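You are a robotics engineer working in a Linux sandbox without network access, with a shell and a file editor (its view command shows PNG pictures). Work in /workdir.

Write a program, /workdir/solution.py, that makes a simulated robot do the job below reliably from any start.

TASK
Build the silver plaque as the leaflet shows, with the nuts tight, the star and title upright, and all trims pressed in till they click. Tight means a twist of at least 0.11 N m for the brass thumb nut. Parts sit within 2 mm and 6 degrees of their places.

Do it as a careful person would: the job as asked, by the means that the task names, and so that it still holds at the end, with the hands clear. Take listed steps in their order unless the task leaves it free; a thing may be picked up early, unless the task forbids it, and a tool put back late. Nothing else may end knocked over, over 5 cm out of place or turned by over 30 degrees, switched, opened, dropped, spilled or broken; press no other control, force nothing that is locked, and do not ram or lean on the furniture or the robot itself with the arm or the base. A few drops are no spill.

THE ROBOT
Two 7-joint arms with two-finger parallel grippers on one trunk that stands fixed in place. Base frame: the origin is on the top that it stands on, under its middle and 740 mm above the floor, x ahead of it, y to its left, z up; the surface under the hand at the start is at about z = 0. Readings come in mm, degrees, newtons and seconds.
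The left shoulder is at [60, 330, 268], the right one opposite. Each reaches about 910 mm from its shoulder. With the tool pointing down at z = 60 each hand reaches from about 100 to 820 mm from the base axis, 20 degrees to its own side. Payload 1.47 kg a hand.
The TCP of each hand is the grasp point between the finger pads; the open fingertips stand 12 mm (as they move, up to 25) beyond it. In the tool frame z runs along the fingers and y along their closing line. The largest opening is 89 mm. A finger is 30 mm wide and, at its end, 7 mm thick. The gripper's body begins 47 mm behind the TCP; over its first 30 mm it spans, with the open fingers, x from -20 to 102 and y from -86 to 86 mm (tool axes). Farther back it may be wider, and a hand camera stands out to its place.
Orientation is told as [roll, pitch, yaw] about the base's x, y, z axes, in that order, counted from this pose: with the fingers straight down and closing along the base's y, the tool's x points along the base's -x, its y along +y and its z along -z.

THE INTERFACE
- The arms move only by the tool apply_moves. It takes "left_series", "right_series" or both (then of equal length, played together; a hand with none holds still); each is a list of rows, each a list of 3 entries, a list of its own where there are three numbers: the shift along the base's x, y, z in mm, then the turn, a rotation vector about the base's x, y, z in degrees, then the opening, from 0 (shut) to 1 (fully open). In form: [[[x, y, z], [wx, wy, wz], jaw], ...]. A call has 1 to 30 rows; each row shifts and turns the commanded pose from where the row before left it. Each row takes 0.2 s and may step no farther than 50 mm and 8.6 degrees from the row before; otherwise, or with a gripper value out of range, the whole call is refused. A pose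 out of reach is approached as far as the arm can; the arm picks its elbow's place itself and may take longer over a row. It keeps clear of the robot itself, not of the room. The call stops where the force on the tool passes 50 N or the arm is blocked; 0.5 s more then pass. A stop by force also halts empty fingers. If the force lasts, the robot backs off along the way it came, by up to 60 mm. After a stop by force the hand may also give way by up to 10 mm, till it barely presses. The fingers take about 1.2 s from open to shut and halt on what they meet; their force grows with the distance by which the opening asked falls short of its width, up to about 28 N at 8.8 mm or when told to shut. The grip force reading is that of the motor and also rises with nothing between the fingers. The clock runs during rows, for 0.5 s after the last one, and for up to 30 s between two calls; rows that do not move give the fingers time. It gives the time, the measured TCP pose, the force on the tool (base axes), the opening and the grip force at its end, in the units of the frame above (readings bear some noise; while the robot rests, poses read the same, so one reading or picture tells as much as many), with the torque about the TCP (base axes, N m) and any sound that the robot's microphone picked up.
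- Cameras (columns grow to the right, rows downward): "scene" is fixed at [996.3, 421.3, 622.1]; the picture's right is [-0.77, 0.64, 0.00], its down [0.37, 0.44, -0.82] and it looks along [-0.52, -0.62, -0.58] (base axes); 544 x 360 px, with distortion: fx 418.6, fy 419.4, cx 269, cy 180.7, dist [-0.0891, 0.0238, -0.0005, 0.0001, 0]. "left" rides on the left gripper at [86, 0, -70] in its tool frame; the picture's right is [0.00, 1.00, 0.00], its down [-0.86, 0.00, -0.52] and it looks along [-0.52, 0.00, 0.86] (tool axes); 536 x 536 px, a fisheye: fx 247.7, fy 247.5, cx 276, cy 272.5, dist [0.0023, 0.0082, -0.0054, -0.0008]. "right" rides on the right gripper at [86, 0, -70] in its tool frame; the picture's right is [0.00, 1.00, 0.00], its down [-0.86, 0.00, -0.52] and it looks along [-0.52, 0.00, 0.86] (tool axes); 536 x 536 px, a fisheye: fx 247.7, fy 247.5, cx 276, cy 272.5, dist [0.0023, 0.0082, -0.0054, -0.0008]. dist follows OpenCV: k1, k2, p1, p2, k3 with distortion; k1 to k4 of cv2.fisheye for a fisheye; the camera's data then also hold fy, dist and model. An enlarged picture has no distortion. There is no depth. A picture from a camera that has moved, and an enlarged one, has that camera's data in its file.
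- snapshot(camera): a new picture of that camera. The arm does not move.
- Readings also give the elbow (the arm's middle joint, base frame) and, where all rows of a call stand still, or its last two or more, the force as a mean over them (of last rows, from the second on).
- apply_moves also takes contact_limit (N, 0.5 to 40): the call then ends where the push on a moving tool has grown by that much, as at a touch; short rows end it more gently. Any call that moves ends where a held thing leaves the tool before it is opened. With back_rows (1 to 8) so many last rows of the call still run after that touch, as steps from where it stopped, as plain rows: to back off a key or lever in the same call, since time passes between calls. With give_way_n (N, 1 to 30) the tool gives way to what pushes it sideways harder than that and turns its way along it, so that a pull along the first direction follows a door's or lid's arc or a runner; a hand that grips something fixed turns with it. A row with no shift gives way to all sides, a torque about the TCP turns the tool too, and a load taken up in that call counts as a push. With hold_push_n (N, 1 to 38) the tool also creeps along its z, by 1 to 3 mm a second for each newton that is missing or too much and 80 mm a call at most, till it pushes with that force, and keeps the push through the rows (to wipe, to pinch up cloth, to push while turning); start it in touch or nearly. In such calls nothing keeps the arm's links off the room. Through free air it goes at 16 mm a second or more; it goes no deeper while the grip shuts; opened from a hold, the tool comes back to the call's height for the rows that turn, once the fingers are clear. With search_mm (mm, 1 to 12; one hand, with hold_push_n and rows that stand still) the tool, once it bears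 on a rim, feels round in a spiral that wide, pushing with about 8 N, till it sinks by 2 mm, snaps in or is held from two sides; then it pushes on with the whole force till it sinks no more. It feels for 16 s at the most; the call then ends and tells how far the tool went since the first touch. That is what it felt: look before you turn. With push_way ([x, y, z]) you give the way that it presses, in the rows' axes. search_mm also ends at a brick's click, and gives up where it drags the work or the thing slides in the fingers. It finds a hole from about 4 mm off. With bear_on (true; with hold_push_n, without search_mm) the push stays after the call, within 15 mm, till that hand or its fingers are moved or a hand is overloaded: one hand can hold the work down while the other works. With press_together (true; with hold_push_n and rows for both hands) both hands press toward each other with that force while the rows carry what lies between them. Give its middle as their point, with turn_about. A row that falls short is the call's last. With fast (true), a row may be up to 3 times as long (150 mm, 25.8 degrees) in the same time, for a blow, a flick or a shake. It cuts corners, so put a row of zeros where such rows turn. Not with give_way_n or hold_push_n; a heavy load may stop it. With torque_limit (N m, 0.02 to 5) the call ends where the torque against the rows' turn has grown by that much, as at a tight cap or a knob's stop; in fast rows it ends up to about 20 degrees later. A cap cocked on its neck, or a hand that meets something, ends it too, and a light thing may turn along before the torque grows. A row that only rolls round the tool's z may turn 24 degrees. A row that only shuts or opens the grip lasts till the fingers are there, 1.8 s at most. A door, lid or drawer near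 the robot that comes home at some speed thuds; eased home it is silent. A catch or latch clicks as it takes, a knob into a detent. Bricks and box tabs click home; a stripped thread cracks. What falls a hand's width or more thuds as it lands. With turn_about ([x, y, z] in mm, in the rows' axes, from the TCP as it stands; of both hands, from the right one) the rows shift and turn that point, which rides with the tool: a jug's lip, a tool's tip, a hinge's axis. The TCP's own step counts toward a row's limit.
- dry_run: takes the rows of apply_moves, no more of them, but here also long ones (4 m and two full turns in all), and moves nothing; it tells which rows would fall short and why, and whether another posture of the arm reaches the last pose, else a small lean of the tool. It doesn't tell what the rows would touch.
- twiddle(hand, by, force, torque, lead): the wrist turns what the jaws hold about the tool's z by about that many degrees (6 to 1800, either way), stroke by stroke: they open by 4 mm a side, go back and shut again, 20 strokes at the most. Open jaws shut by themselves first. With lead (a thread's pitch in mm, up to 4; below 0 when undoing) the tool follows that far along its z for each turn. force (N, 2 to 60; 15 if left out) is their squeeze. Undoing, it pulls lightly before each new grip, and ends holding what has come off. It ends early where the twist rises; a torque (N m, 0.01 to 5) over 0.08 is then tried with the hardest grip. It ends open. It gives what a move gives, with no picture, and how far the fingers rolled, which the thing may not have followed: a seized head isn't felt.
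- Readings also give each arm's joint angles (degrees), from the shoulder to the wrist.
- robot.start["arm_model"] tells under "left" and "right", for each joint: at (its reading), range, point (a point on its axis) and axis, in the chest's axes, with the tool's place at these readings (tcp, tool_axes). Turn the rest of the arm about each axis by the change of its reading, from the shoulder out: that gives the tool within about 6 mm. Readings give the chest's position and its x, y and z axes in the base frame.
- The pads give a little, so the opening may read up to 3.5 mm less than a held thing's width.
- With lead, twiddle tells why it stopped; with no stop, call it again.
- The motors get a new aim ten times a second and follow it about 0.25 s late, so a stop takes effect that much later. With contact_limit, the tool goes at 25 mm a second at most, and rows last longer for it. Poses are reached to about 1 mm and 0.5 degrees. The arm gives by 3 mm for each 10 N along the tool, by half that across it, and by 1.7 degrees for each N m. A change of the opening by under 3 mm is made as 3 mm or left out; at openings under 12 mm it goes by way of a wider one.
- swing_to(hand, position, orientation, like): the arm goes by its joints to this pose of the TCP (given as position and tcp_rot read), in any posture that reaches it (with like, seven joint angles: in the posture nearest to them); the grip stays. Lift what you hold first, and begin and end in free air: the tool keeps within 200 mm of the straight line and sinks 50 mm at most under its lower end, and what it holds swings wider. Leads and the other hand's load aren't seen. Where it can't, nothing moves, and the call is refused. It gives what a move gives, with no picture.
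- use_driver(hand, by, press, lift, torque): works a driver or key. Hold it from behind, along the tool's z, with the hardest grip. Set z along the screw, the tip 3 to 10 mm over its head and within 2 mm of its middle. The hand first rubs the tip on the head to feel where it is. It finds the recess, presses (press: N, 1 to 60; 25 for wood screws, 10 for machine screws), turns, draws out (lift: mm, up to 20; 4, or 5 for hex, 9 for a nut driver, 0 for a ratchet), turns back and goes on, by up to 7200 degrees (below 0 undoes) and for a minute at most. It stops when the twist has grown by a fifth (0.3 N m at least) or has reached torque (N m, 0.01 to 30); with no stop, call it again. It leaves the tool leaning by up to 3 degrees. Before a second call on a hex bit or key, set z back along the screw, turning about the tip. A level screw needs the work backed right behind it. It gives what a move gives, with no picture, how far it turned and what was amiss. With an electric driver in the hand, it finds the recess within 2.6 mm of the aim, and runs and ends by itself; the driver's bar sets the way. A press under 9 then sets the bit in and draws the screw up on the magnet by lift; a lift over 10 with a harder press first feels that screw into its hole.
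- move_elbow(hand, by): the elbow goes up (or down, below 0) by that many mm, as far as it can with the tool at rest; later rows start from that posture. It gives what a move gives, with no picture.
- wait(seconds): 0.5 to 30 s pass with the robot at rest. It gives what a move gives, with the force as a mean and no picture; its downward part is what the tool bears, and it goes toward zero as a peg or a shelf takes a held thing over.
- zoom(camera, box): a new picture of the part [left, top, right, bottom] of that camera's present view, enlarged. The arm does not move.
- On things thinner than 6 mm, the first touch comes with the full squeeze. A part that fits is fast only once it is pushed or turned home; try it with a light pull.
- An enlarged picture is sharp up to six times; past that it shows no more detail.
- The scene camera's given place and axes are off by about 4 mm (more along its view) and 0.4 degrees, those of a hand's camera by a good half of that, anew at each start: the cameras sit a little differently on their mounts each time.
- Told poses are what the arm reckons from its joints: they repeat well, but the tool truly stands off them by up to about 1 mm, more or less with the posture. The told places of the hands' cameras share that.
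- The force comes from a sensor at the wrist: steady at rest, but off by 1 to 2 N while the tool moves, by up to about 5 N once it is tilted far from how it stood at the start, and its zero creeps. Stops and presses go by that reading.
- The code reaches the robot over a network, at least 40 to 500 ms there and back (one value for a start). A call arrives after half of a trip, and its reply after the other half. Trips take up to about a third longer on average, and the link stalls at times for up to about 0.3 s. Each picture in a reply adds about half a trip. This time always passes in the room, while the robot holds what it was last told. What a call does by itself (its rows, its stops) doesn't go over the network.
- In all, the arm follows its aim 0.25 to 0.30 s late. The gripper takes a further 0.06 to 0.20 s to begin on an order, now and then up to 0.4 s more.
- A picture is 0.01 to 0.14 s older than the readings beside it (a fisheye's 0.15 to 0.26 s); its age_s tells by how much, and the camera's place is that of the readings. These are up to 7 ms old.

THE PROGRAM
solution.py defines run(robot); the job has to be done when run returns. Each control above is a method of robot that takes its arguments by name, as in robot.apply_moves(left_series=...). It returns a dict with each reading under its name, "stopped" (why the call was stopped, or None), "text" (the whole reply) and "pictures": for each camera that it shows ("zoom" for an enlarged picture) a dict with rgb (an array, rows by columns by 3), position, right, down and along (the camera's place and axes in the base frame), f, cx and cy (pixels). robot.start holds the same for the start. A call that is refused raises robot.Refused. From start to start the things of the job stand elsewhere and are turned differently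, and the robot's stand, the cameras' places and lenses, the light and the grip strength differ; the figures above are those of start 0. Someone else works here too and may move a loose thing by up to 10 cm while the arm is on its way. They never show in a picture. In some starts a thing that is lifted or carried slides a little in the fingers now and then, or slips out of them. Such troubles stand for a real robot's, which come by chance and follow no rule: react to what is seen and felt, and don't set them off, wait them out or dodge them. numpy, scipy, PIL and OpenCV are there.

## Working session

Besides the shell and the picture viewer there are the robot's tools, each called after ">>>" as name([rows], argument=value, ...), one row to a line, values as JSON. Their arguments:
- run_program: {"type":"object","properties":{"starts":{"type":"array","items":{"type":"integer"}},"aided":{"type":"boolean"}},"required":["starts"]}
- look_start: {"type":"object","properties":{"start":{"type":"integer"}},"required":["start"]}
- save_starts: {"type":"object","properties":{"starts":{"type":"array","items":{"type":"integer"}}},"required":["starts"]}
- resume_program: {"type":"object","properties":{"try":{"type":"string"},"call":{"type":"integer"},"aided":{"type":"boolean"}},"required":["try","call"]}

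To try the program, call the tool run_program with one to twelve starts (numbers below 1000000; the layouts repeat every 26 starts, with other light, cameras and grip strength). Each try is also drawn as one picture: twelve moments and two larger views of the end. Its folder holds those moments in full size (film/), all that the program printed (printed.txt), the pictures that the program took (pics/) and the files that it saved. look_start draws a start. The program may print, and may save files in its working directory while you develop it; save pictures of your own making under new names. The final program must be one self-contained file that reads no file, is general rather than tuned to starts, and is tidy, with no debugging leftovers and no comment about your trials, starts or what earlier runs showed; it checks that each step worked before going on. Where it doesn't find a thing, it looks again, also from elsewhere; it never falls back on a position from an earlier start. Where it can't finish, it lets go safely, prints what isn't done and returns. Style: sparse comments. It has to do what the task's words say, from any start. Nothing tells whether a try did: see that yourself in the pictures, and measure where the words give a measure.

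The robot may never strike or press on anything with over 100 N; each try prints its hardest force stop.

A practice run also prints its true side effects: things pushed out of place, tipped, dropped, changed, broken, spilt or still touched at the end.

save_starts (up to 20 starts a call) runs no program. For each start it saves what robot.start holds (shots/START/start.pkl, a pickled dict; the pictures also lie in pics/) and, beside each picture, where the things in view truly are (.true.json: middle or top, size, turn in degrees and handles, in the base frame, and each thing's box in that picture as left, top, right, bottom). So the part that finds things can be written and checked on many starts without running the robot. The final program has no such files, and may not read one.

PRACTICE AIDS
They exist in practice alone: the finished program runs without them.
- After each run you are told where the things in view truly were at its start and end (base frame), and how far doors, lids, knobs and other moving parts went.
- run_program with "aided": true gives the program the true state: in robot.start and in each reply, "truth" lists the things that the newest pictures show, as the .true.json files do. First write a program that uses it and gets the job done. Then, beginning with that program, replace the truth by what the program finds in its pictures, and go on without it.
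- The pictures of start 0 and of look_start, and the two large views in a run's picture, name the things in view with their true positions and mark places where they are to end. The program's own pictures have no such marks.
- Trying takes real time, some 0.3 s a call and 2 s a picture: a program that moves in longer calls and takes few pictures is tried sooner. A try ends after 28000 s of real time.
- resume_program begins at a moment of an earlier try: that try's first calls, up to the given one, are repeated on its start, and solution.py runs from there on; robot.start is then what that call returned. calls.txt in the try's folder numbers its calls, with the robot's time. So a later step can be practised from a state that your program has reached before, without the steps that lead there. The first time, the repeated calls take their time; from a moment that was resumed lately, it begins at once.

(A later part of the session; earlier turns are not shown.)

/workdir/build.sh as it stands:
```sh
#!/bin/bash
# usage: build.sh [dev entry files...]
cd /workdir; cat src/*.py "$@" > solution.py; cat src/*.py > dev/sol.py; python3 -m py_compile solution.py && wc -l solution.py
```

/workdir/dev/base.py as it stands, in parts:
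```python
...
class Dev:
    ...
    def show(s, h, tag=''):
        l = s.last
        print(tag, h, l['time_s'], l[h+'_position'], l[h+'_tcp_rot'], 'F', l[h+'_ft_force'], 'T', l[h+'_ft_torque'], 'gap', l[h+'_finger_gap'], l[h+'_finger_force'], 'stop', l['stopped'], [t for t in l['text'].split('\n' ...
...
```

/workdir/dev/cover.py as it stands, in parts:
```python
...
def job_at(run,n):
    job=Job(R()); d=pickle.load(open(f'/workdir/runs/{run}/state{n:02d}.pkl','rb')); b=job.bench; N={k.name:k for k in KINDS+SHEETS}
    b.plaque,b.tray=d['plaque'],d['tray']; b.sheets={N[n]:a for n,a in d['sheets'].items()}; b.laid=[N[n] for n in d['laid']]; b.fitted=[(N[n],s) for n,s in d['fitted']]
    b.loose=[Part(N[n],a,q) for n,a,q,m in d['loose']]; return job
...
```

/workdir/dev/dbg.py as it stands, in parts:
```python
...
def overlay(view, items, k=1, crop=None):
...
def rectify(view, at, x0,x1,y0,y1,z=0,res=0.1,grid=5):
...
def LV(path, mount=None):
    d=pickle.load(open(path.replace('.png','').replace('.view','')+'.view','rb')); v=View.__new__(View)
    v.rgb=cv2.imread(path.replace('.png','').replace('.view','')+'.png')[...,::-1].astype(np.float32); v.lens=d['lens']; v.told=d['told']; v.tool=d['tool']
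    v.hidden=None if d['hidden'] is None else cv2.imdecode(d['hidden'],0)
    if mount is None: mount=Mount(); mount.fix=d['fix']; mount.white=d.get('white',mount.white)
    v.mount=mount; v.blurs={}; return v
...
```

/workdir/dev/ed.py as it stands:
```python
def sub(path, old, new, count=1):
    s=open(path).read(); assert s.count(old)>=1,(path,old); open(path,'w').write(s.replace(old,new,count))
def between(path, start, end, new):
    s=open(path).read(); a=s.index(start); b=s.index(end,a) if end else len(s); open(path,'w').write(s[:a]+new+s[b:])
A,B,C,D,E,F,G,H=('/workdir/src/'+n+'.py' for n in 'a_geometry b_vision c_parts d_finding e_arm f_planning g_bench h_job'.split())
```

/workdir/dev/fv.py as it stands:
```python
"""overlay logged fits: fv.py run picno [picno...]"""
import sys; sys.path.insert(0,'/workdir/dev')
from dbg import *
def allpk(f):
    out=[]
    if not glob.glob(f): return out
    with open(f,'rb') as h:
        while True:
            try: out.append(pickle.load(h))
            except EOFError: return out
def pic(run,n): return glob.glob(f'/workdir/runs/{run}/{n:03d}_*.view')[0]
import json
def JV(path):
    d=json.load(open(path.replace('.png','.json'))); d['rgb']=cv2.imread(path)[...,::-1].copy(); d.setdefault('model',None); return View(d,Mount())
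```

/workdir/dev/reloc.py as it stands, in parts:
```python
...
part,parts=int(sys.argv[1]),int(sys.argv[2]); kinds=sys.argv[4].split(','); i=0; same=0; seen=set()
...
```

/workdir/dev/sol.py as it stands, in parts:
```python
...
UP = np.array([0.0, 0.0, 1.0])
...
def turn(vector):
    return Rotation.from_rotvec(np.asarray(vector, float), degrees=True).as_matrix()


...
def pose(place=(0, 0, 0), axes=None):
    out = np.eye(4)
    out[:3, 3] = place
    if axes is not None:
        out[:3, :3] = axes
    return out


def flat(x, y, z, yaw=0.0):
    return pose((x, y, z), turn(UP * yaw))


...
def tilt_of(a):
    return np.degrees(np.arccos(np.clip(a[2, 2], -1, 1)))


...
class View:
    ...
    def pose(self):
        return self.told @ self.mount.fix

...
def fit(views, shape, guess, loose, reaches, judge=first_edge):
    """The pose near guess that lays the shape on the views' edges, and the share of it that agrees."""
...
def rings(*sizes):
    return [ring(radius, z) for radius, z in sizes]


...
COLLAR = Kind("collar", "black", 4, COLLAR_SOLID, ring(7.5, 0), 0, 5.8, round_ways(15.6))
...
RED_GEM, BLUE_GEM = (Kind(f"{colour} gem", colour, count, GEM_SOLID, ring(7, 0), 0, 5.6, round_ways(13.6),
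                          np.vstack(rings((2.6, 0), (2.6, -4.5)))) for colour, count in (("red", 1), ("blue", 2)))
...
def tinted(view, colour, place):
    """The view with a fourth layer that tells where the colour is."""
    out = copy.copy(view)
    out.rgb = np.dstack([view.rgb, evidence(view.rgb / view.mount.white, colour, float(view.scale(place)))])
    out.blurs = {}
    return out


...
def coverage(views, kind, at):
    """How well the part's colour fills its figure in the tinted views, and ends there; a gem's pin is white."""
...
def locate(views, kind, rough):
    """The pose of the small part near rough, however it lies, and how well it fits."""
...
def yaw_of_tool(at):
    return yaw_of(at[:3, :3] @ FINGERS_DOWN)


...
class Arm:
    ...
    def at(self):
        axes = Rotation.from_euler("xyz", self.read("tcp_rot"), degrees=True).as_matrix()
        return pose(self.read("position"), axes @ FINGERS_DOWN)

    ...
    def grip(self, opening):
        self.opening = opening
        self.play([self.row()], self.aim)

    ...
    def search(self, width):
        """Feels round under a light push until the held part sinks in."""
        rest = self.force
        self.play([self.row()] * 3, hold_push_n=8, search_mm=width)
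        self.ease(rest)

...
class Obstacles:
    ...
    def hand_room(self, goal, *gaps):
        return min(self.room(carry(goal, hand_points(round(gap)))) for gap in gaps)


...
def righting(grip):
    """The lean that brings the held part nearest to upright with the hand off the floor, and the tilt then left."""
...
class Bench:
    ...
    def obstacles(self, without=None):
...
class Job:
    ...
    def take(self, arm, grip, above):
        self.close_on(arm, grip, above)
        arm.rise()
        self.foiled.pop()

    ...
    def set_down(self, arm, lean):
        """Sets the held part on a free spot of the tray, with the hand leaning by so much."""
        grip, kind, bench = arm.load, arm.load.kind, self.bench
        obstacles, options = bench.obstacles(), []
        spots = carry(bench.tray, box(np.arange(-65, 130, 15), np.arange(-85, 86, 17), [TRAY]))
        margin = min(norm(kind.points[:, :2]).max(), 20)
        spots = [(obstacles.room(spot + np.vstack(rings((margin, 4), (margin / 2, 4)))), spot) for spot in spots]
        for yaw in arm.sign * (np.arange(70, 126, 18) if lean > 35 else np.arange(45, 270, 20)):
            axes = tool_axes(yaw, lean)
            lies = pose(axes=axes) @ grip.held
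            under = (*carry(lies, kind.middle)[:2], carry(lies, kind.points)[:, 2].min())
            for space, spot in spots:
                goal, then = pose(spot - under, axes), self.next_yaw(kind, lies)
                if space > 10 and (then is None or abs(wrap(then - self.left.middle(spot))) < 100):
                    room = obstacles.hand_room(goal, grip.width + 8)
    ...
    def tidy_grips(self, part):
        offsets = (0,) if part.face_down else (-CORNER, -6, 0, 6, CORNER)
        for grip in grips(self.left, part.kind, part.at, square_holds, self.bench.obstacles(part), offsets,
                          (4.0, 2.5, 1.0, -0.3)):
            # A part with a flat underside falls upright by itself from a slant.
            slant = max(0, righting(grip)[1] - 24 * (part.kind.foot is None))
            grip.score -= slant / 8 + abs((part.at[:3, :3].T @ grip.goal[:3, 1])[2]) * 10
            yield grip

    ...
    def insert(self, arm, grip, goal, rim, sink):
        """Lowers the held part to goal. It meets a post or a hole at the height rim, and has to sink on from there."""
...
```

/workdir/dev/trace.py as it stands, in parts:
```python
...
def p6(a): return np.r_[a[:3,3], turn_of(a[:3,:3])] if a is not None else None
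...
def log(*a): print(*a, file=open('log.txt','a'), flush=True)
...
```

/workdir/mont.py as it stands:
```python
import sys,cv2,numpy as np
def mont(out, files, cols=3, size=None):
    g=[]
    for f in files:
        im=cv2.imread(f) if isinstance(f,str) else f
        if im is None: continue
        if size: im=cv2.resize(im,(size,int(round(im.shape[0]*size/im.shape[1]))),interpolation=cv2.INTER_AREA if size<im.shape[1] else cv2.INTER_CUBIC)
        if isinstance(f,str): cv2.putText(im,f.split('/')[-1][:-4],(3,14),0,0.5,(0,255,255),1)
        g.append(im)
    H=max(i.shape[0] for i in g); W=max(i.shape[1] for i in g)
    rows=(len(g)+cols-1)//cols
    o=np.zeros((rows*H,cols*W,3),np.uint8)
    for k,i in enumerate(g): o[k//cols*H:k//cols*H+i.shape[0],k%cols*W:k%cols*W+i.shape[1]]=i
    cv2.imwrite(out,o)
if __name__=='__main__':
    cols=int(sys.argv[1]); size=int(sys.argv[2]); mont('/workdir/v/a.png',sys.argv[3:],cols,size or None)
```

View /workdir/v/a.png

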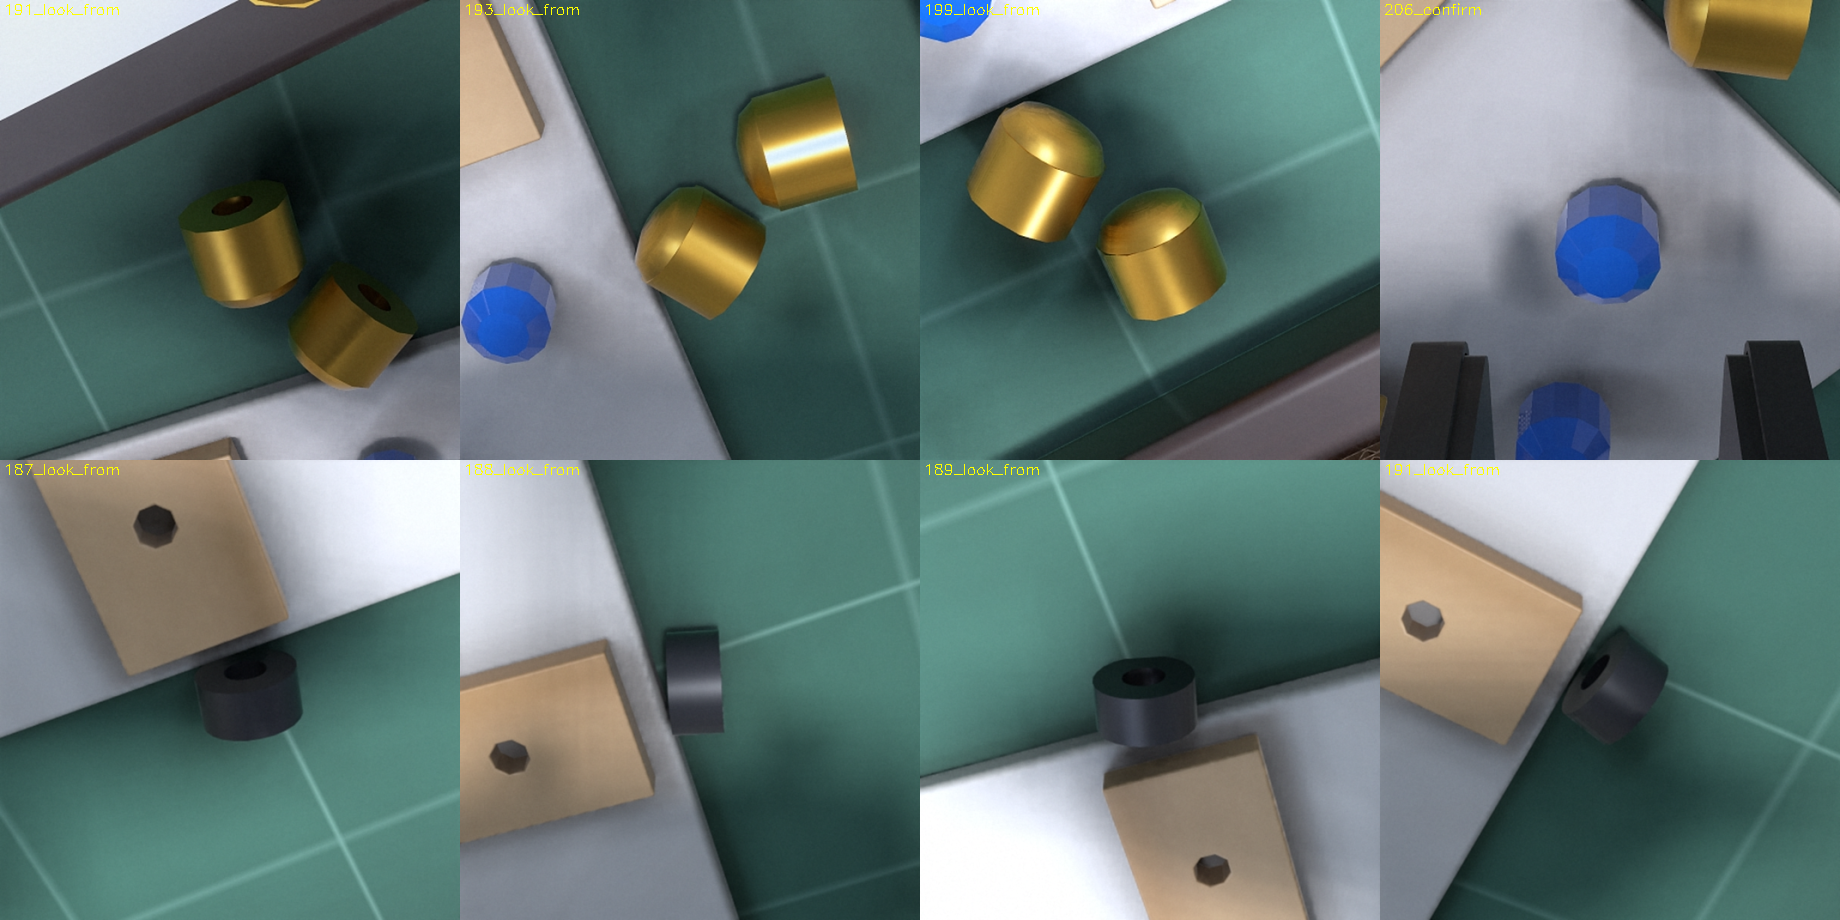

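```bash
cd /workdir && cat > dev/brief.sh <<'EOF'
#!/bin/bash
# brief.sh run from_pattern n
grep -v "^#\|   fit" runs/$1/log.txt | awk -v p="$2" 'index($0,p){f=1} f' | sed 's/   pic //; s/_look_from//; s/\[.put.*//; s/ from \[.*//; s/  */ /g' | cut -c1-110 | head -${3:-60} | tr '\n' ';' | cut -c1-${4:-1800}; echo; echo
EOF
chmod +x dev/brief.sh; dev/brief.sh 038_start105 "DROP red gem" 70; dev/brief.sh 038_start106 "DROP blue gem" 70;  grep -n "DROP star" runs/038_start1{06,10}/log.txt; dev/brief.sh 038_start110 "DROP star" 90;  dev/brief.sh 038_start111 "DROP title" 60
```

```text
 DROP red gem at [507.8 186. 120.3] in plaque [110.95 226.22 120.3 ];!!!! TROUBLE dropped on purpose ;449;450;451;452;453;454;455; LOCATE red gem [515.14 197.01 16.73] tilt 135 yaw 159.7 q 0.79;456;457;458;459;460;461;462; LOCATE collar [357.53 -73.28 45.09] tilt 90 yaw -169.9 q 0.40;463;464; LOCATE collar [349.81 -80.64 44.4 ] tilt 88 yaw 7.4 q 0.41;465;466;467; LOCATE collar [481.77 -76.13 53.96] tilt 83 yaw 8.4 q 0.40;468;469; LOCATE collar [485.63 -75.06 49.66] tilt 22 yaw -149.8 q 0.34;470;471;472; LOCATE collar [472.77 -9.33 53.67] tilt 0 yaw 0.0 q 0.44;473;474; LOCATE collar [479.04 -9.32 50.51] tilt 70 yaw -176.0 q 0.40;475_confirm; TAKE red gem [522.27 196.55 33.7 ] yaw 170 held [-7.1 0. 16.91] open 22.6 score -12.3;476;477;478; LOCATE red gem [506.91 241.66 16.22] tilt 135 yaw -131.9 q 0.62;479_confirm; TAKE red gem [498.57 229.29 33.19] yaw 59 held [-14.89 -0. 16.9 ] open 22.6 score -4.0;480;481;482; LOCATE red gem [504.03 240.56 13.59] tilt 91 yaw -58.2 q 0.73;483_confirm; TAKE red gem [510.13 230.7 34.41] yaw 122 held [-11.6 0. 20.82] open 22.6 score 1.0;484;485;486; LOCATE red gem [517.6 240.43 10.17] tilt 39 yaw -56.8 q 0.85;487_confirm; TAKE red gem [519.55 237.45 35.42] yaw 123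 held [-3.56 0. 25.25] open 22.6 score 6.0;488;489;490; LOCATE red gem [523.04 232.08 13.2 ] tilt 93 yaw -53.0 q 0.70;491_confirm; TAKE red gem [519.78 236.4 33.88] yaw 127 held [ 5.41 -0. 20.68] open 22.6 score -5.2;492;493;494; LOCATE red gem [518.36 241.14 13.58] tilt 90 yaw -56.3 q 0.75;495_confirm; TAKE red gem [521.47 236.48 34.48] yaw 124 held [-5.6 0. 20.9] open 22.6 score -2.0;496;497;498;


 DROP blue gem at [411. -70.2 112.3] in plaque [-16.57 28.36 112.3 ];!!!! TROUBLE dropped on purpose ;274;275;276;277;278;279;280;281;282;283; LOCATE blue gem [ 391.3 -126.39 7.58] tilt 89 yaw 114.2 q 0.81;284_confirm; TAKE blue gem [493.51 91.19 37.03] yaw 120 held [-10. 0. 26.53] open 22.6 score 10.3;285;286_check_held;287_sight;288;289_check_trim;==== step 21 blue gem after call 1144 real 4113;290_confirm; TAKE blue gem [ 393.51 -131.32 28.62] yaw 114 held [-5.4 -0. 21.04] open 22.6 score -4.3;!!!! TROUBLE the fingers met something over the blue gem ;291;292;293;294;295;296;297;298;299;300; LOCATE blue gem [ 391.36 -126.21 8.21] tilt 91 yaw 116.1 q 0.81;301_confirm; TAKE blue gem [ 391.53 -126.57 29.08] yaw 116 held [-0.4 -0. 20.87] open 18.6 score -5.6;!!!! TROUBLE the fingers met something over the blue gem ;302;303;304;305;306;307;308;309;310;311; LOCATE blue gem [ 391.22 -126.68 7.41] tilt 90 yaw 114.5 q 0.81;312_confirm; TAKE blue gem [ 393.47 -131.59 28.39] yaw 115 held [-5.4 -0. 20.97] open 22.6 score -4.4;!!!! TROUBLE the fingers met something over the blue gem ;313;314;315;316;317;318;319;320;321;322; LOCATE blue gem [ 391.35 -125.91 7.43] tilt 90 yaw 114.5 q 0.79;323_confirm; TAKE blue gem [ 391.52 -126.27 28.39] yaw 114 held [-0.4 0. 20.96] open 18.6 score -5.5;!!!! TROUBLE the fingers met something over the blue gem ;324;325;326;327;


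runs/038_start106/log.txt:1727:   DROP star at [433.4 104.  127. ] in plaque [ -17.21 -147.68  127.  ]
runs/038_start106/log.txt:1777:   DROP star at [381.  -36.4 111.9] in plaque [ 17.53  -1.06 111.9 ]
runs/038_start110/log.txt:1890:   DROP star at [395.8 -50.6 111.1] in plaque [ 17.22  -1.87 111.1 ]
 DROP star at [395.8 -50.6 111.1] in plaque [ 17.22 -1.87 111.1 ];!!!! TROUBLE dropped on purpose ;532;533;534;535;536;537;538;539;540; LOCATE star [390.67 -27.48 36.86] tilt 47 yaw 88.3 q 0.85;541;542;543; LOCATE collar [402.28 -15.4 44.54] tilt 65 yaw 85.9 q 0.26;544;545;546; LOCATE collar [373.42 -13.68 41.15] tilt 42 yaw 93.7 q 0.31;547;548; LOCATE collar [372.74 -15.57 46.17] tilt 38 yaw 89.6 q 0.32;549;550;551;552; LOCATE collar [372.3 -79.39 62.82] tilt 59 yaw -94.4 q 0.43;553;554; LOCATE collar [369.99 -89.84 65.89] tilt 0 yaw 0.0 q 0.36;555;556;557; LOCATE collar [354.61 -83.3 48.33] tilt 0 yaw 0.0 q 0.54;558;559; LOCATE collar [358.36 -82.88 55.06] tilt 64 yaw 138.9 q 0.44;560;561;562; LOCATE collar [354.51 -38.26 44.41] tilt 73 yaw 82.5 q 0.31;563;564; LOCATE collar [364.7 -24.74 58.86] tilt 26 yaw 178.2 q 0.33;565;566;567;568; LOCATE collar [371.99 -78.77 61.68] tilt 54 yaw -96.7 q 0.38;569;570; LOCATE collar [369.05 -84.15 69.61] tilt 50 yaw -84.8 q 0.38;571;572;573;574;575;576;577;578;579; LOCATE collar None q 0.00;580;581;582;583;584; LOCATE star [390.91 -27.5 37.29] tilt 47 yaw 88.4 q 0.87;585;586; LOCATE star [390.94 -27.56 37.4 ] tilt 46 yaw 88.4 q 0.87; FREE star [390.94 -27.56 37.4 ] tilt 46 yaw 88.4 in plaque [ 23.52 -24.76 37.4 ];587;588;589; LOCATE star [390.81 -27.7 37.13] tilt 47 yaw 88.3 q 0.88;590;591; LOCATE star [390.76 -27.69 37.23] tilt 47 yaw 88.3 q 0.87; FREED True cpu 13; FREE star [390.76 -27.69 37.23] tilt 47 yaw 88.3 in plaque [ 23.7 -24.62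 37.23];592;593;594; LOCATE star [390.88 -27.7 37.61] tilt 47 yaw 88.3 q 0.88;595;596; LOCATE star [390.85 -27.65 37.49] tilt 47 yaw 88.3 q 0.88; FREED True cpu 13;


 DROP title at [387. 208.2 118.4] in plaque [ 56.67 -237.58 118.4 ];!!!! TROUBLE dropped on purpose ;247;248;249;250;251;252;253;254;255;256;257;258;259;260;261;262; LOCATE title [412.39 220. 15.92] tilt 25 yaw -9.6 q 0.19;263;264;265;!!!! TROUBLE no title is to be seen ;266;267;268;269;270;271;272;273;274;275;276;277;278;279;280;281; LOCATE title [411.2 220.38 14.14] tilt 22 yaw -11.8 q 0.37;282;283; LOCATE title [411.84 220.52 12.8 ] tilt 16 yaw -10.5 q 0.38;284;285;286;!!!! TROUBLE no title is to be seen ;287;288;289;290;291;292;293;294;295;296;297;298;299;
```

```bash
cd /workdir && python3 mont.py 4 460 runs/038_start105/{453,480,492,498}_*.png runs/038_start106/{282,290}_*.png runs/038_start110/{538,540}_*.png runs/038_start111/{260,261,262,283}_*.png; grep -A3 "TAKE blue gem \[ 393.51" runs/038_start106/log.txt | cut -c1-160; grep -v "^#\|   fit" runs/038_start106/log.txt | awk 'index($0,"DROP star at [381."){f=1} f' | grep "star" | head -8 | cut -c1-130
```

```text
   TAKE blue gem [ 393.51 -131.32   28.62] yaw 114 held [-5.4  -0.   21.04] open 22.6 score -4.3
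#1147 2244s l play2<go<close_on 3 [392.8, -131.6, 43.6] [-0.1, 0.0, 114.3] F [0.5, -0.8, 0.8] Tz 0.01 gap 22.8 0.0 q [47, 33, 8, 104, -6, 43, -7] 
#1148 2245s l play2<settle<close_on 3 [393.1, -131.6, 44.6] [0.0, 0.0, 114.1] F [0.4, -1.0, 0.4] Tz 0.01 gap 22.8 0.1 q [47, 33, 8, 104, -6, 44, -8] 
#1149 2248s l play2<feel<close_on 7 [393.7, -131.0, 31.1] [-0.1, 0.0, 114.1] F [0.1, -0.3, 2.8] Tz 0.03 gap 22.8 0.0 q [47, 34, 8, 104, -7, 42, -7] ['stopped in
   DROP star at [381.  -36.4 111.9] in plaque [ 17.53  -1.06 111.9 ]
   LOCATE star [375.94 -17.17  48.34] tilt 131 yaw 82.2 q 0.82 from [375.4  -16.54  50.8 ]
   LOCATE star [376.83  -9.14  40.96] tilt 49 yaw -97.3 q 0.85 from [376.47 -13.15  44.85]
   LOCATE star [375.8  -17.21  48.03] tilt 131 yaw 83.1 q 0.84 from [376.47 -13.15  44.85]
   FREE star [375.8  -17.21  48.03] tilt 131 yaw 83.1 in plaque [ 25.   -19.84  48.03]
   LOCATE star [375.23 -21.71  46.31] tilt 142 yaw 95.2 q 0.81 from [376.29 -13.19  44.54]
   LOCATE star [375.26 -21.77  46.36] tilt 141 yaw 95.6 q 0.81 from [376.29 -13.19  44.54]
   FREE star [375.26 -21.77  46.36] tilt 141 yaw 95.6 in plaque [ 24.98 -15.25  46.36]
```

View /workdir/v/a.png

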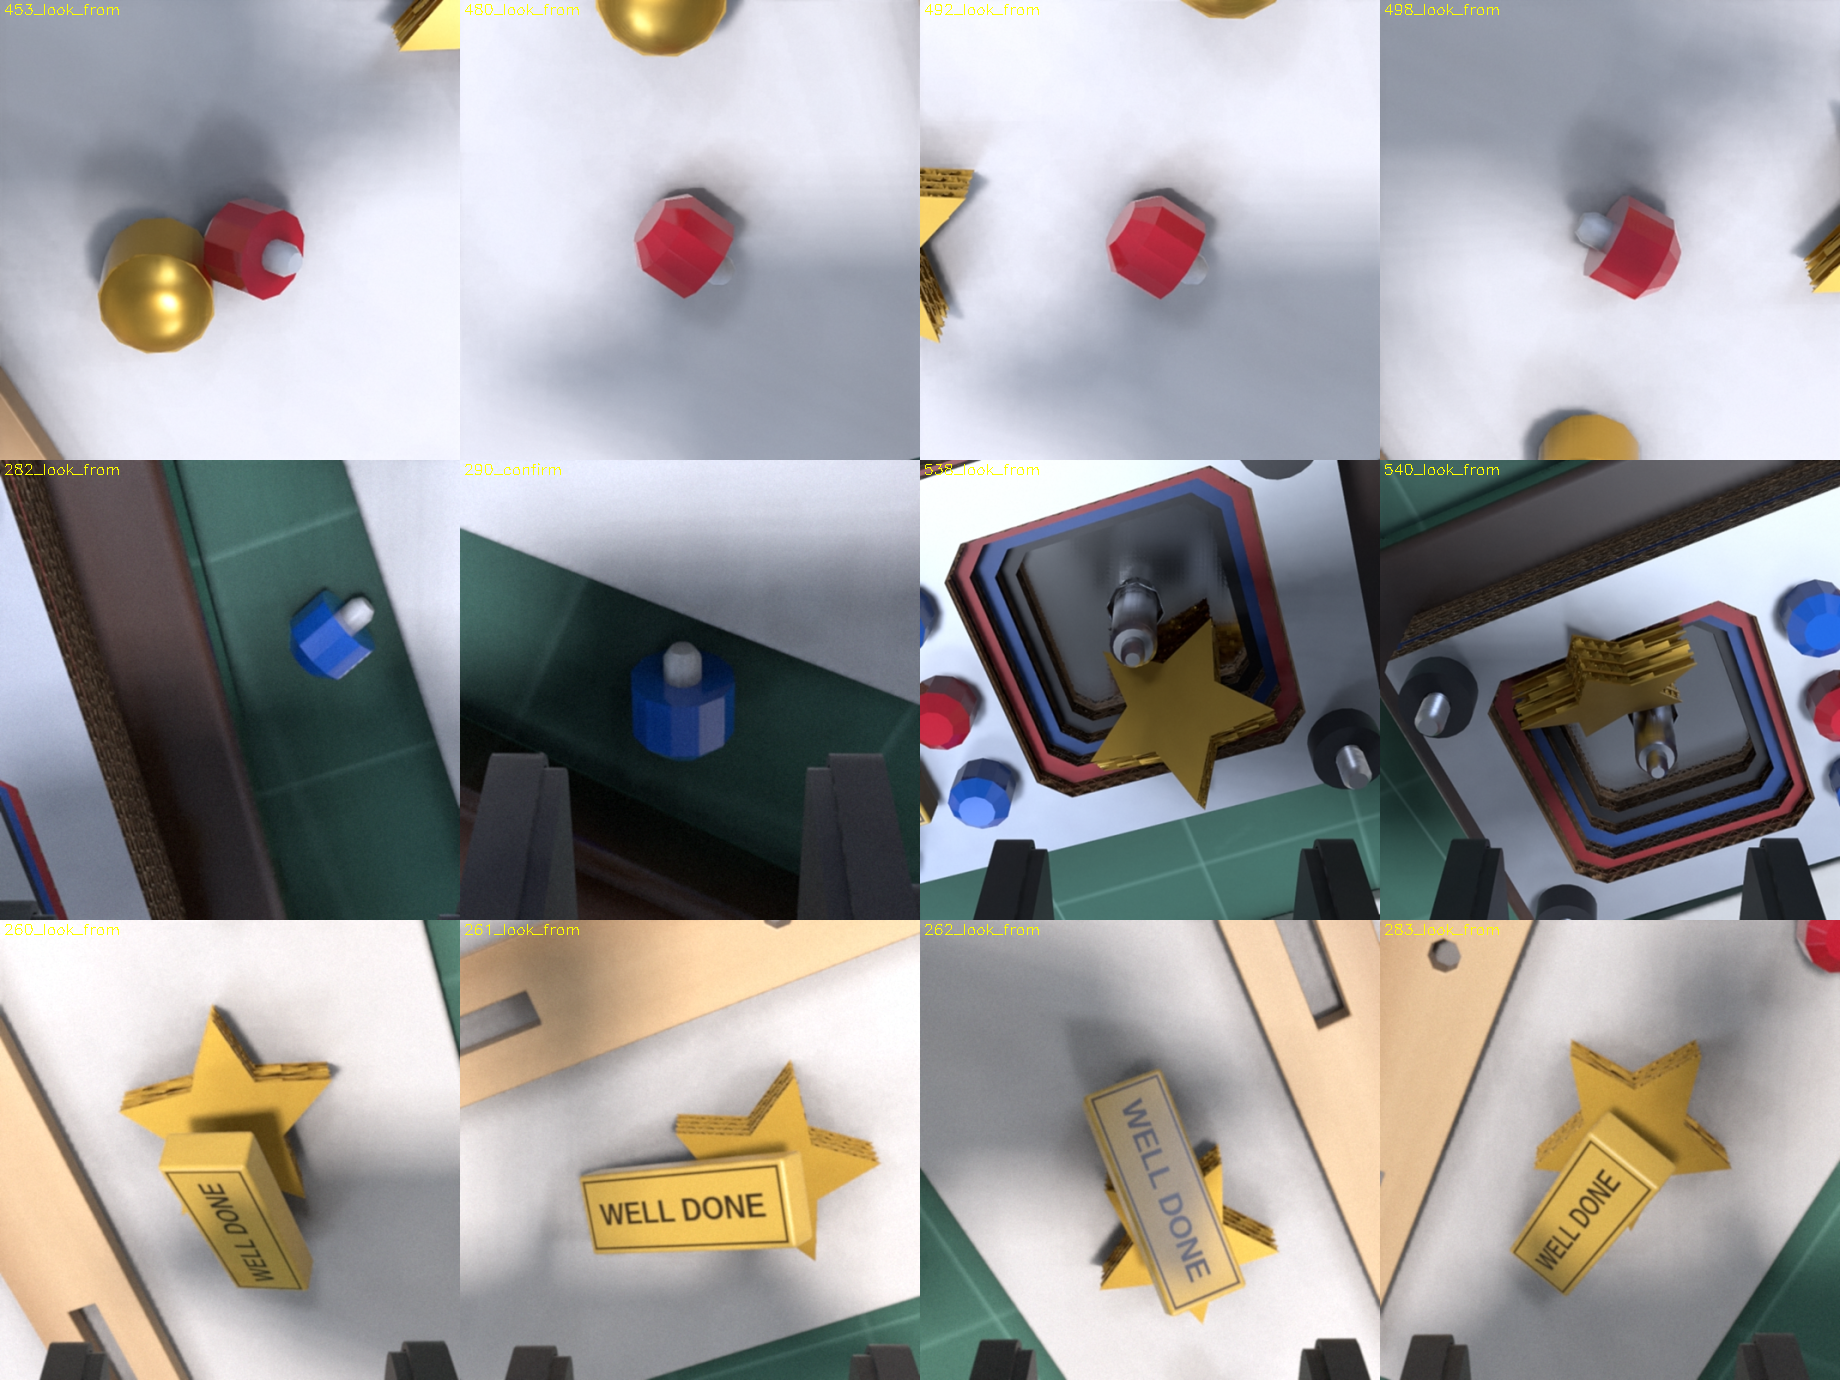

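```bash
cd /workdir && awk 'index($0,"DROP red gem"){f=1} f' runs/038_start105/log.txt | grep "LOCATE red\|TAKE red\|set_down \|TROUBLE" | grep -v "look_from\|swivel" | sed 's/play2<//; s/ Tz.*gap/ gap/; s/ q \[.*\]//; s/ from \[.*//; s/F \[[^]]*\]//; s/  */ /g' | cut -c1-125 | sed -n 3,48p
```

```text
#1240 2336s l feel<set_down 6 [513.8, 246.2, 39.6] [-0.2, -4.2, -135.1] gap 14.0 18.3 
#1241 2339s l feel<set_down 13 [513.9, 246.5, 33.7] [-0.2, -4.1, -135.1] gap 14.0 18.6
 LOCATE red gem [506.91 241.66 16.22] tilt 135 yaw -131.9 q 0.62
 TAKE red gem [498.57 229.29 33.19] yaw 59 held [-14.89 -0. 16.9 ] open 22.6 score -4.0
#1260 2376s l feel<set_down 6 [497.2, 249.2, 39.3] [-0.4, 65.1, 123.7] gap 14.4 17.0 
#1261 2379s l feel<set_down 13 [496.8, 248.5, 32.9] [-0.4, 65.1, 123.7] gap 14.0 16.9
 LOCATE red gem [504.03 240.56 13.59] tilt 91 yaw -58.2 q 0.73
 TAKE red gem [510.13 230.7 34.41] yaw 122 held [-11.6 0. 20.82] open 22.6 score 1.0
#1277 2414s l feel<set_down 6 [514.5, 245.9, 39.3] [0.2, 45.2, 124.2] gap 13.6 18.4 
#1278 2416s l feel<set_down 13 [514.0, 246.1, 34.4] [0.2, 45.2, 124.2] gap 13.6 18.0
 LOCATE red gem [517.6 240.43 10.17] tilt 39 yaw -56.8 q 0.85
 TAKE red gem [519.55 237.45 35.42] yaw 123 held [-3.56 0. 25.25] open 22.6 score 6.0
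#1295 2453s l feel<set_down 6 [515.7, 244.0, 40.5] [0.2, 24.5, 124.8] gap 14.0 17.1 
#1296 2456s l feel<set_down 13 [515.4, 243.7, 35.3] [0.2, 24.5, 124.8] gap 14.0 17.4
 LOCATE red gem [523.04 232.08 13.2 ] tilt 93 yaw -53.0 q 0.70
 TAKE red gem [519.78 236.4 33.88] yaw 127 held [ 5.41 -0. 20.68] open 22.6 score -5.2
#1313 2491s l feel<set_down 6 [512.7, 248.3, 38.7] [0.0, 5.7, 125.1] gap 14.0 18.4 
#1314 2493s l feel<set_down 13 [512.7, 248.0, 32.9] [0.0, 5.7, 125.1] gap 14.0 18.6
 LOCATE red gem [518.36 241.14 13.58] tilt 90 yaw -56.3 q 0.75
 TAKE red gem [521.47 236.48 34.48] yaw 124 held [-5.6 0. 20.9] open 22.6 score -2.0
#1330 2527s l feel<set_down 6 [517.0, 241.4, 40.5] [0.0, 16.6, 125.0] gap 13.6 17.0 
#1331 2530s l feel<set_down 13 [517.0, 241.4, 34.8] [0.0, 16.6, 125.0] gap 13.6 16.4
 LOCATE red gem [517.54 239.14 12.31] tilt 91 yaw -53.4 q 0.74
 TAKE red gem [524.46 229.84 33.12] yaw 127 held [-11.6 0. 20.81] open 18.6 score -2.0
#1347 2563s l feel<set_down 6 [514.4, 245.3, 39.9] [0.0, 45.0, 124.0] gap 14.0 19.1 
#1348 2566s l feel<set_down 13 [514.7, 244.7, 34.4] [-0.1, 45.0, 123.9] gap 14.0 18.6
 LOCATE red gem [517.51 240.72 10.19] tilt 39 yaw -56.1 q 0.84
!!!! TROUBLE the red gem lies where it cannot be gripped ['put_trim', 'fetch']
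 TAKE red gem [519.5 237.76 35.44] yaw 124 held [-3.56 0. 25.25] open 22.6 score 6.0
#1433 2721s l feel<set_down 6 [514.4, 245.6, 41.2] [0.1, 29.6, 124.8] gap 14.0 16.4 
#1434 2724s l feel<set_down 13 [514.6, 245.7, 35.3] [0.1, 29.6, 124.8] gap 14.0 16.8
 LOCATE red gem [523.91 231.58 12.91] tilt 90 yaw -55.3 q 0.73
 TAKE red gem [520.84 236.02 33.82] yaw 125 held [ 5.4 0. 20.91] open 22.6 score -4.3
#1451 2760s l feel<set_down 6 [513.0, 246.3, 39.8] [0.1, 5.7, 125.0] gap 13.6 16.1 
#1452 2763s l feel<set_down 13 [513.1, 246.1, 33.2] [0.0, 5.7, 125.0] gap 13.6 16.9
 LOCATE red gem [517.48 239.94 12.79] tilt 91 yaw -55.6 q 0.77
 TAKE red gem [524.04 230.38 33.65] yaw 124 held [-11.6 0. 20.87] open 18.6 score -1.7
#1468 2796s l feel<set_down 6 [515.0, 244.4, 39.5] [0.1, 44.7, 124.0] gap 13.6 18.4 
#1469 2799s l feel<set_down 13 [514.6, 245.1, 34.5] [0.1, 44.7, 124.0] gap 13.6 18.2
 LOCATE red gem [517.68 240.37 10.42] tilt 39 yaw -57.6 q 0.83
 TAKE red gem [519.58 237.37 35.67] yaw 122 held [-3.55 0. 25.25] open 22.6 score 6.0
#1486 2837s l feel<set_down 6 [514.1, 245.3, 40.7] [0.0, 29.5, 125.0] gap 14.0 16.5 
#1487 2840s l feel<set_down 13 [514.2, 245.6, 35.3] [0.0, 29.5, 125.0] gap 14.0 16.8
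 LOCATE red gem [524.11 232.03 13.12] tilt 91 yaw -53.4 q 0.74
 TAKE red gem [520.89 236.36 33.96] yaw 127 held [ 5.4 -0. 20.84] open 22.6 score -4.3
#1505 2876s l feel<set_down 6 [512.7, 247.3, 38.8] [0.1, 5.4, 125.0] gap 13.6 18.8 
```

```bash
cd /workdir && cat dev/cover.py | head -40; ls runs/038_start105/state*; grep -n "==== step" runs/038_start105/log.txt | tail -5
```

```text
"""share of random landing poses that have a grip"""
import sys; sys.path.insert(0,'/workdir/dev')
from fv import *
import time
class R:
    Refused=Exception
    def __init__(s): s.start=pickle.load(open('/workdir/shots/0/start.pkl','rb'))
def job_at(run,n):
    job=Job(R()); d=pickle.load(open(f'/workdir/runs/{run}/state{n:02d}.pkl','rb')); b=job.bench; N={k.name:k for k in KINDS+SHEETS}
    b.plaque,b.tray=d['plaque'],d['tray']; b.sheets={N[n]:a for n,a in d['sheets'].items()}; b.laid=[N[n] for n in d['laid']]; b.fitted=[(N[n],s) for n,s in d['fitted']]
    b.loose=[Part(N[n],a,q) for n,a,q,m in d['loose']]; return job
def landing(job,kind,xy,floor,rng):
    tilt=rng.choice({COLLAR:[0,90],NUT:[0,90,90]}.get(kind,[46,90,90,135,180]))
    at=pose((0,0,0),turn(UP*rng.uniform(0,360))@turn((0,tilt,0))); p=carry(at,kind.points)
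    return shifted(at,np.r_[carry(job.bench.plaque,(*xy,0))[:2]-carry(at,kind.middle)[:2],floor-p[:,2].min()])
if __name__=='__main__':
    rng=np.random.default_rng(0)
    for run in ('033_start8','033_start3'):
      job=job_at(run,21); ob=job.bench.obstacles()
      for zone,draw,floor in (('gap',lambda:(rng.uniform(-85,85),rng.uniform(-82,-70)),0),('ledge',lambda:(rng.uniform(-80,80),rng.uniform(-62,-52)),20),('card',lambda:(rng.uniform(-66,66),rng.uniform(-44,44)),45.8),('window',lambda:(19+rng.uniform(-16,16),rng.uniform(-16,16)),24)):
        n=a=b=0; t=time.time()
        while n<20:
            kind=[COLLAR,NUT,BLUE_GEM][n%3]; at=landing(job,kind,draw(),floor,rng)
            if ob.room(carry(at,kind.points)+UP*0.1)<0 or abs(ob.level_under(carry(at,kind.middle))-floor)>1: continue
            n+=1
            A=any(True for _ in grips(job.left,kind,at,square_holds,ob,(-11,-6,0,6,11),(4,2.5,1,-.3))); a+=A
            b+=A or any(True for _ in grips(job.left,kind,at,any_holds,ob,(-11,0,11),(2.5,1,-.3)))
        print(run,zone,n,a,b,round(time.time()-t))
runs/038_start105/state00.pkl
runs/038_start105/state01.pkl
runs/038_start105/state02.pkl
runs/038_start105/state03.pkl
runs/038_start105/state04.pkl
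runs/038_start105/state05.pkl
runs/038_start105/state06.pkl
runs/038_start105/state07.pkl
runs/038_start105/state08.pkl
runs/038_start105/state09.pkl
runs/038_start105/state10.pkl
runs/038_start105/state11.pkl
runs/038_start105/state12.pkl
runs/038_start105/state13.pkl
runs/038_start105/state18.pkl
runs/038_start105/state19.pkl
runs/038_start105/state20.pkl
runs/038_start105/state21.pkl
runs/038_start105/state22.pkl
1376:==== step 18 title after call 1053 real 2503
1520:==== step 19 red gem after call 1172 real 2929
2851:==== step 20 blue gem after call 2307 real 5572
3022:==== step 21 blue gem after call 2442 real 5931
3285:==== step 22 star after call 2659 real 6584
```

```bash
cd /workdir && cat > /tmp/t2.py <<'EOF'
import sys; sys.path.insert(0,'/workdir/dev')
from cover import *
job=job_at('038_start105',20); b=job.bench
for p in b.loose: print(p.kind.name,p.at[:3,3],round(tilt_of(p.at)),round(p.quality,2))
gem=[p for p in b.loose if p.kind is RED_GEM][0]
for pl,yaw,tilt in (((517.6,240.43,10.17),-56.8,39),((523.04,232.08,13.2),-53,93)):
    gem.at=pose(pl,turn(UP*yaw)@turn((0,tilt,0)))
    for g in sorted(job.tidy_grips(gem),key=lambda g:-g.score)[:6]:
        print(tilt,g.held[:3,3],'yaw %.0f'%yaw_of_tool(g.goal),'score %.1f'%g.score,np.round(righting(g)),'room %.1f'%b.obstacles(gem).hand_room(g.goal,g.opening))
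EOF
python3 /tmp/t2.py
python3 - <<'EOF'
import glob,re,collections
# how do rightings of gems and others go in recent runs: (tilt before, lean, tilt after)
c=collections.Counter()
for f in sorted(glob.glob('/workdir/runs/03[68]_*/log.txt')):
    last={}; take=None; lean=None
    for l in open(f):
        m=re.match(r'\s+LOCATE (\w+ ?\w*?) \[.*tilt (\d+)',l)
        if m:
            k=m.group(1); t=int(m.group(2))
            if lean is not None and take and take[0]==k:
                b=lambda t: 0 if t<6 else 20 if t<30 else 45 if t<62 else 90 if t<110 else 135 if t<160 else 180
                c[(k.split()[-1],b(take[1]),int(round(lean/8)*8),b(t))]+=1; lean=None; take=None
            last[k]=t
        m=re.match(r'\s+TAKE (\w+ ?\w*?) \[.*held \[\s*(\S+)',l)
        if m: take=(m.group(1),last.get(m.group(1),0)); lean=None
        m=re.search(r'feel<set_down \d+ \[.*?\] \[(.*?), (.*?),',l)
        if m and take: lean=float(m.group(2))
for k in sorted(c):
    if k[0]=='gem': print(k,c[k],end='; ')
EOF
```

```text
nut [495.59 197.51   6.  ] 0 0.8
blue gem [401.65 109.52  10.5 ] 0 0.83
star [565.62 219.49   6.  ] 0 0.92
nut [496.59 118.73   6.  ] 0 0.83
blue gem [481.65  67.6    4.5 ] 0 0.89
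nut [615.66 204.67   0.  ] 0 0.86
nut [558.59  81.61   6.  ] 0 0.84
red gem [518.27 241.88  12.66] 90 0.78
39 [-3.52 -0.   25.28] yaw 123 score 6.0 [29. 10.] room 7.0
39 [-9.52 -0.   25.28] yaw 123 score 4.8 [39.  0.] room 2.0
39 [-3.45 -0.   25.34] yaw 135 score 4.7 [29. 10.] room 9.1
39 [-3.45  0.   25.34] yaw 111 score 4.7 [29. 10.] room 6.2
39 [-9.45 -0.   25.34] yaw 135 score 4.6 [38.  0.] room 3.2
39 [ 2.48 -0.   25.28] yaw 123 score 4.3 [20. 20.] room 11.9
93 [ 5.41  0.   20.63] yaw 127 score -5.3 [ 0. 93.] room 6.8
93 [ 0.41  0.   20.63] yaw 127 score -5.7 [ 6. 87.] room 2.5
('gem', 0, 0, 0) 43; ('gem', 0, 40, 0) 2; ('gem', 45, -32, 0) 1; ('gem', 45, -16, 90) 1; ('gem', 45, 24, 90) 8; ('gem', 45, 32, 90) 5; ('gem', 45, 40, 0) 29; ('gem', 45, 48, 45) 2; ('gem', 90, -32, 90) 4; ('gem', 90, 0, 90) 12; ('gem', 90, 8, 90) 7; ('gem', 90, 16, 90) 1; ('gem', 90, 24, 90) 1; ('gem', 90, 32, 45) 1; ('gem', 90, 40, 45) 22; ('gem', 90, 48, 45) 18; ('gem', 135, -8, 135) 1; ('gem', 135, 64, 90) 3; ('gem', 180, 64, 90) 8; 
```

```bash
cd /workdir && cat > /tmp/e3.py <<'EOF'
import sys; sys.path.insert(0,'/workdir/dev')
from ed import *
sub(H,'''            # A part with a flat underside falls upright by itself from a slant.
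            slant = max(0, righting(grip)[1] - 24 * (part.kind.foot is None))
            grip.score -= slant / 8 + abs((part.at[:3, :3].T @ grip.goal[:3, 1])[2]) * 10
''','''            # A part with a flat underside falls upright by itself from a slant; one on a pin or tab topples.
            slant = righting(grip)[1]
            grip.score -= max(0, slant - 24) / 8 if part.kind.foot is None else slant / 2.5
            grip.score -= abs(part.at[:3, 2] @ grip.goal[:3, 1]) * 10
''')
sub(H,"rings((margin, 4), (margin / 2, 4))","rings((margin, 5.5), (margin / 2, 5.5))")
EOF
python3 /tmp/e3.py; ./build.sh; cat dev/reloc.py; cat > /tmp/t3.py <<'EOF'
import sys; sys.path.insert(0,'/workdir/dev')
from fv import *
run='038_start104'
vs=[LV(pic(run,n)) for n in (187,188,189)]
rough=np.array([455.99,-17.74,10.69])
tv=[tinted(v,'black',rough) for v in vs]
at,q=locate(vs,COLLAR,rough); print(p6(at),tilt_of(at),q)
g=pose((456,-21.5,7.9),turn(UP*90)@turn((0,90,0)))
a2,q2=fit(tv,COLLAR.solid,g,(4,4,4,15,15,8),(3,2,1,1),tinted_edge); print(p6(a2),tilt_of(a2),q2,coverage(tv,COLLAR,a2),coverage(tv,COLLAR,at))
show([overlay(v,[(COLLAR.solid,at),(COLLAR.solid,a2)],1,2) for v in vs]+[cv2.cvtColor((v.rgb[...,3]*255).astype(np.uint8),cv2.COLOR_GRAY2BGR) for v in tv],3,420)
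EOF
python3 /tmp/t3.py
```

```text
2161 solution.py
"""reloc.py part parts glob kinds: re-run locate on logged views, print what changes"""
import sys; sys.path.insert(0,'/workdir/dev')
from fv import *
part,parts=int(sys.argv[1]),int(sys.argv[2]); kinds=sys.argv[4].split(','); i=0; same=0; seen=set()
for d in sorted(glob.glob('/workdir/runs/'+sys.argv[3])):
    run=d.split('/')[-1]
    for n,name,rough,at,q in allpk(d+'/locs.pkl'):
        key=(run,name,*(rough//12))
        if name not in kinds or key in seen: continue
        seen.add(key); i+=1
        if i%parts!=part: continue
        a,qq=locate([LV(pic(run,k)) for k in (n-2,n-1,n)],BYNAME[name],rough)
        if max(q,qq)<.4 or (a is not None and at is not None and apart(a,at)<1.5 and abs(tilt_of(a)-tilt_of(at))<8 and (q>.4)==(qq>.4)): same+=1
        else: print(run[4:],n,name,at is not None and round(tilt_of(at)),round(q,2),'->',a is not None and round(tilt_of(a)),round(qq,2),end=' | ',flush=True)
print('same',same)
[457.83 -17.65   8.91 -35.32  48.04  66.47] 55.978122386123474 0.5156884378537911
[456.76 -21.2    7.72 -55.44  73.34  57.17] 86.96822350269254 0.4445838691876809 0.6770718693733215 0.7111294269561768
```

View /workdir/v/a.png

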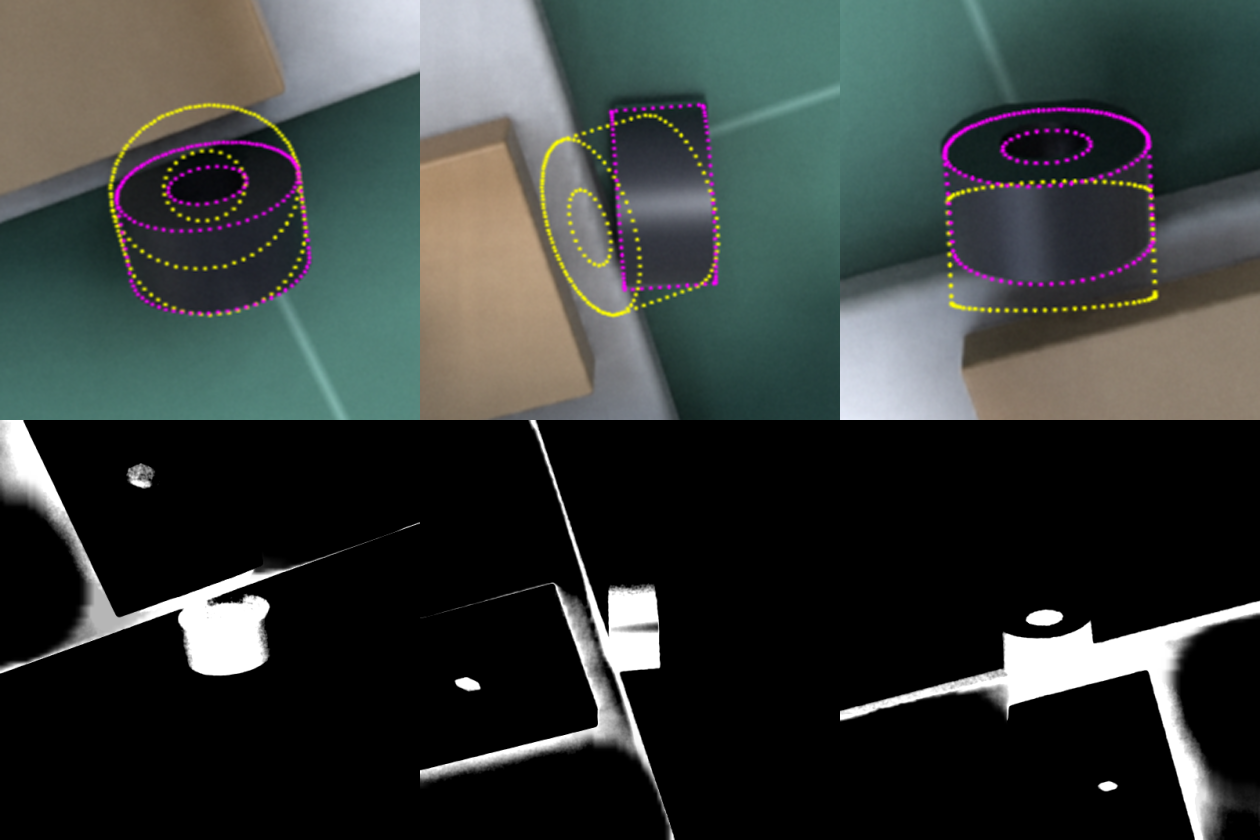

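```bash
cd /workdir && cat > /tmp/t4.py <<'EOF'
import sys; sys.path.insert(0,'/workdir/dev')
from fv import *
v=LV(pic('037_start24',120))
a=rectify(v,flat(470,-355,0),-180,180,-190,190,14,0.45,None)
b=rectify(v,flat(470,-355,0),-180,180,-190,190,6,0.45,None)
def box2(im,cx,cy,hx,hy,col):
    p=lambda x,y:(int(round((x-470+180)/.45)),int(round((190-(y+355))/.45)))
    cv2.rectangle(im,p(cx-hx,cy-hy),p(cx+hx,cy+hy),col,1)
for cx in (391,549):
    for cy in (-241,-355,-469):
        m=(cx,cy)==(549,-241)
        for s in (-1,1): box2(a,cx+s*(16 if m else 47),cy,4,18 if m else 27,(0,0,255))
        box2(b,cx,cy,79,57,(0,0,255))
show([a,b],2,800)
EOF
python3 /tmp/t4.py
```

```text
(no output)
```

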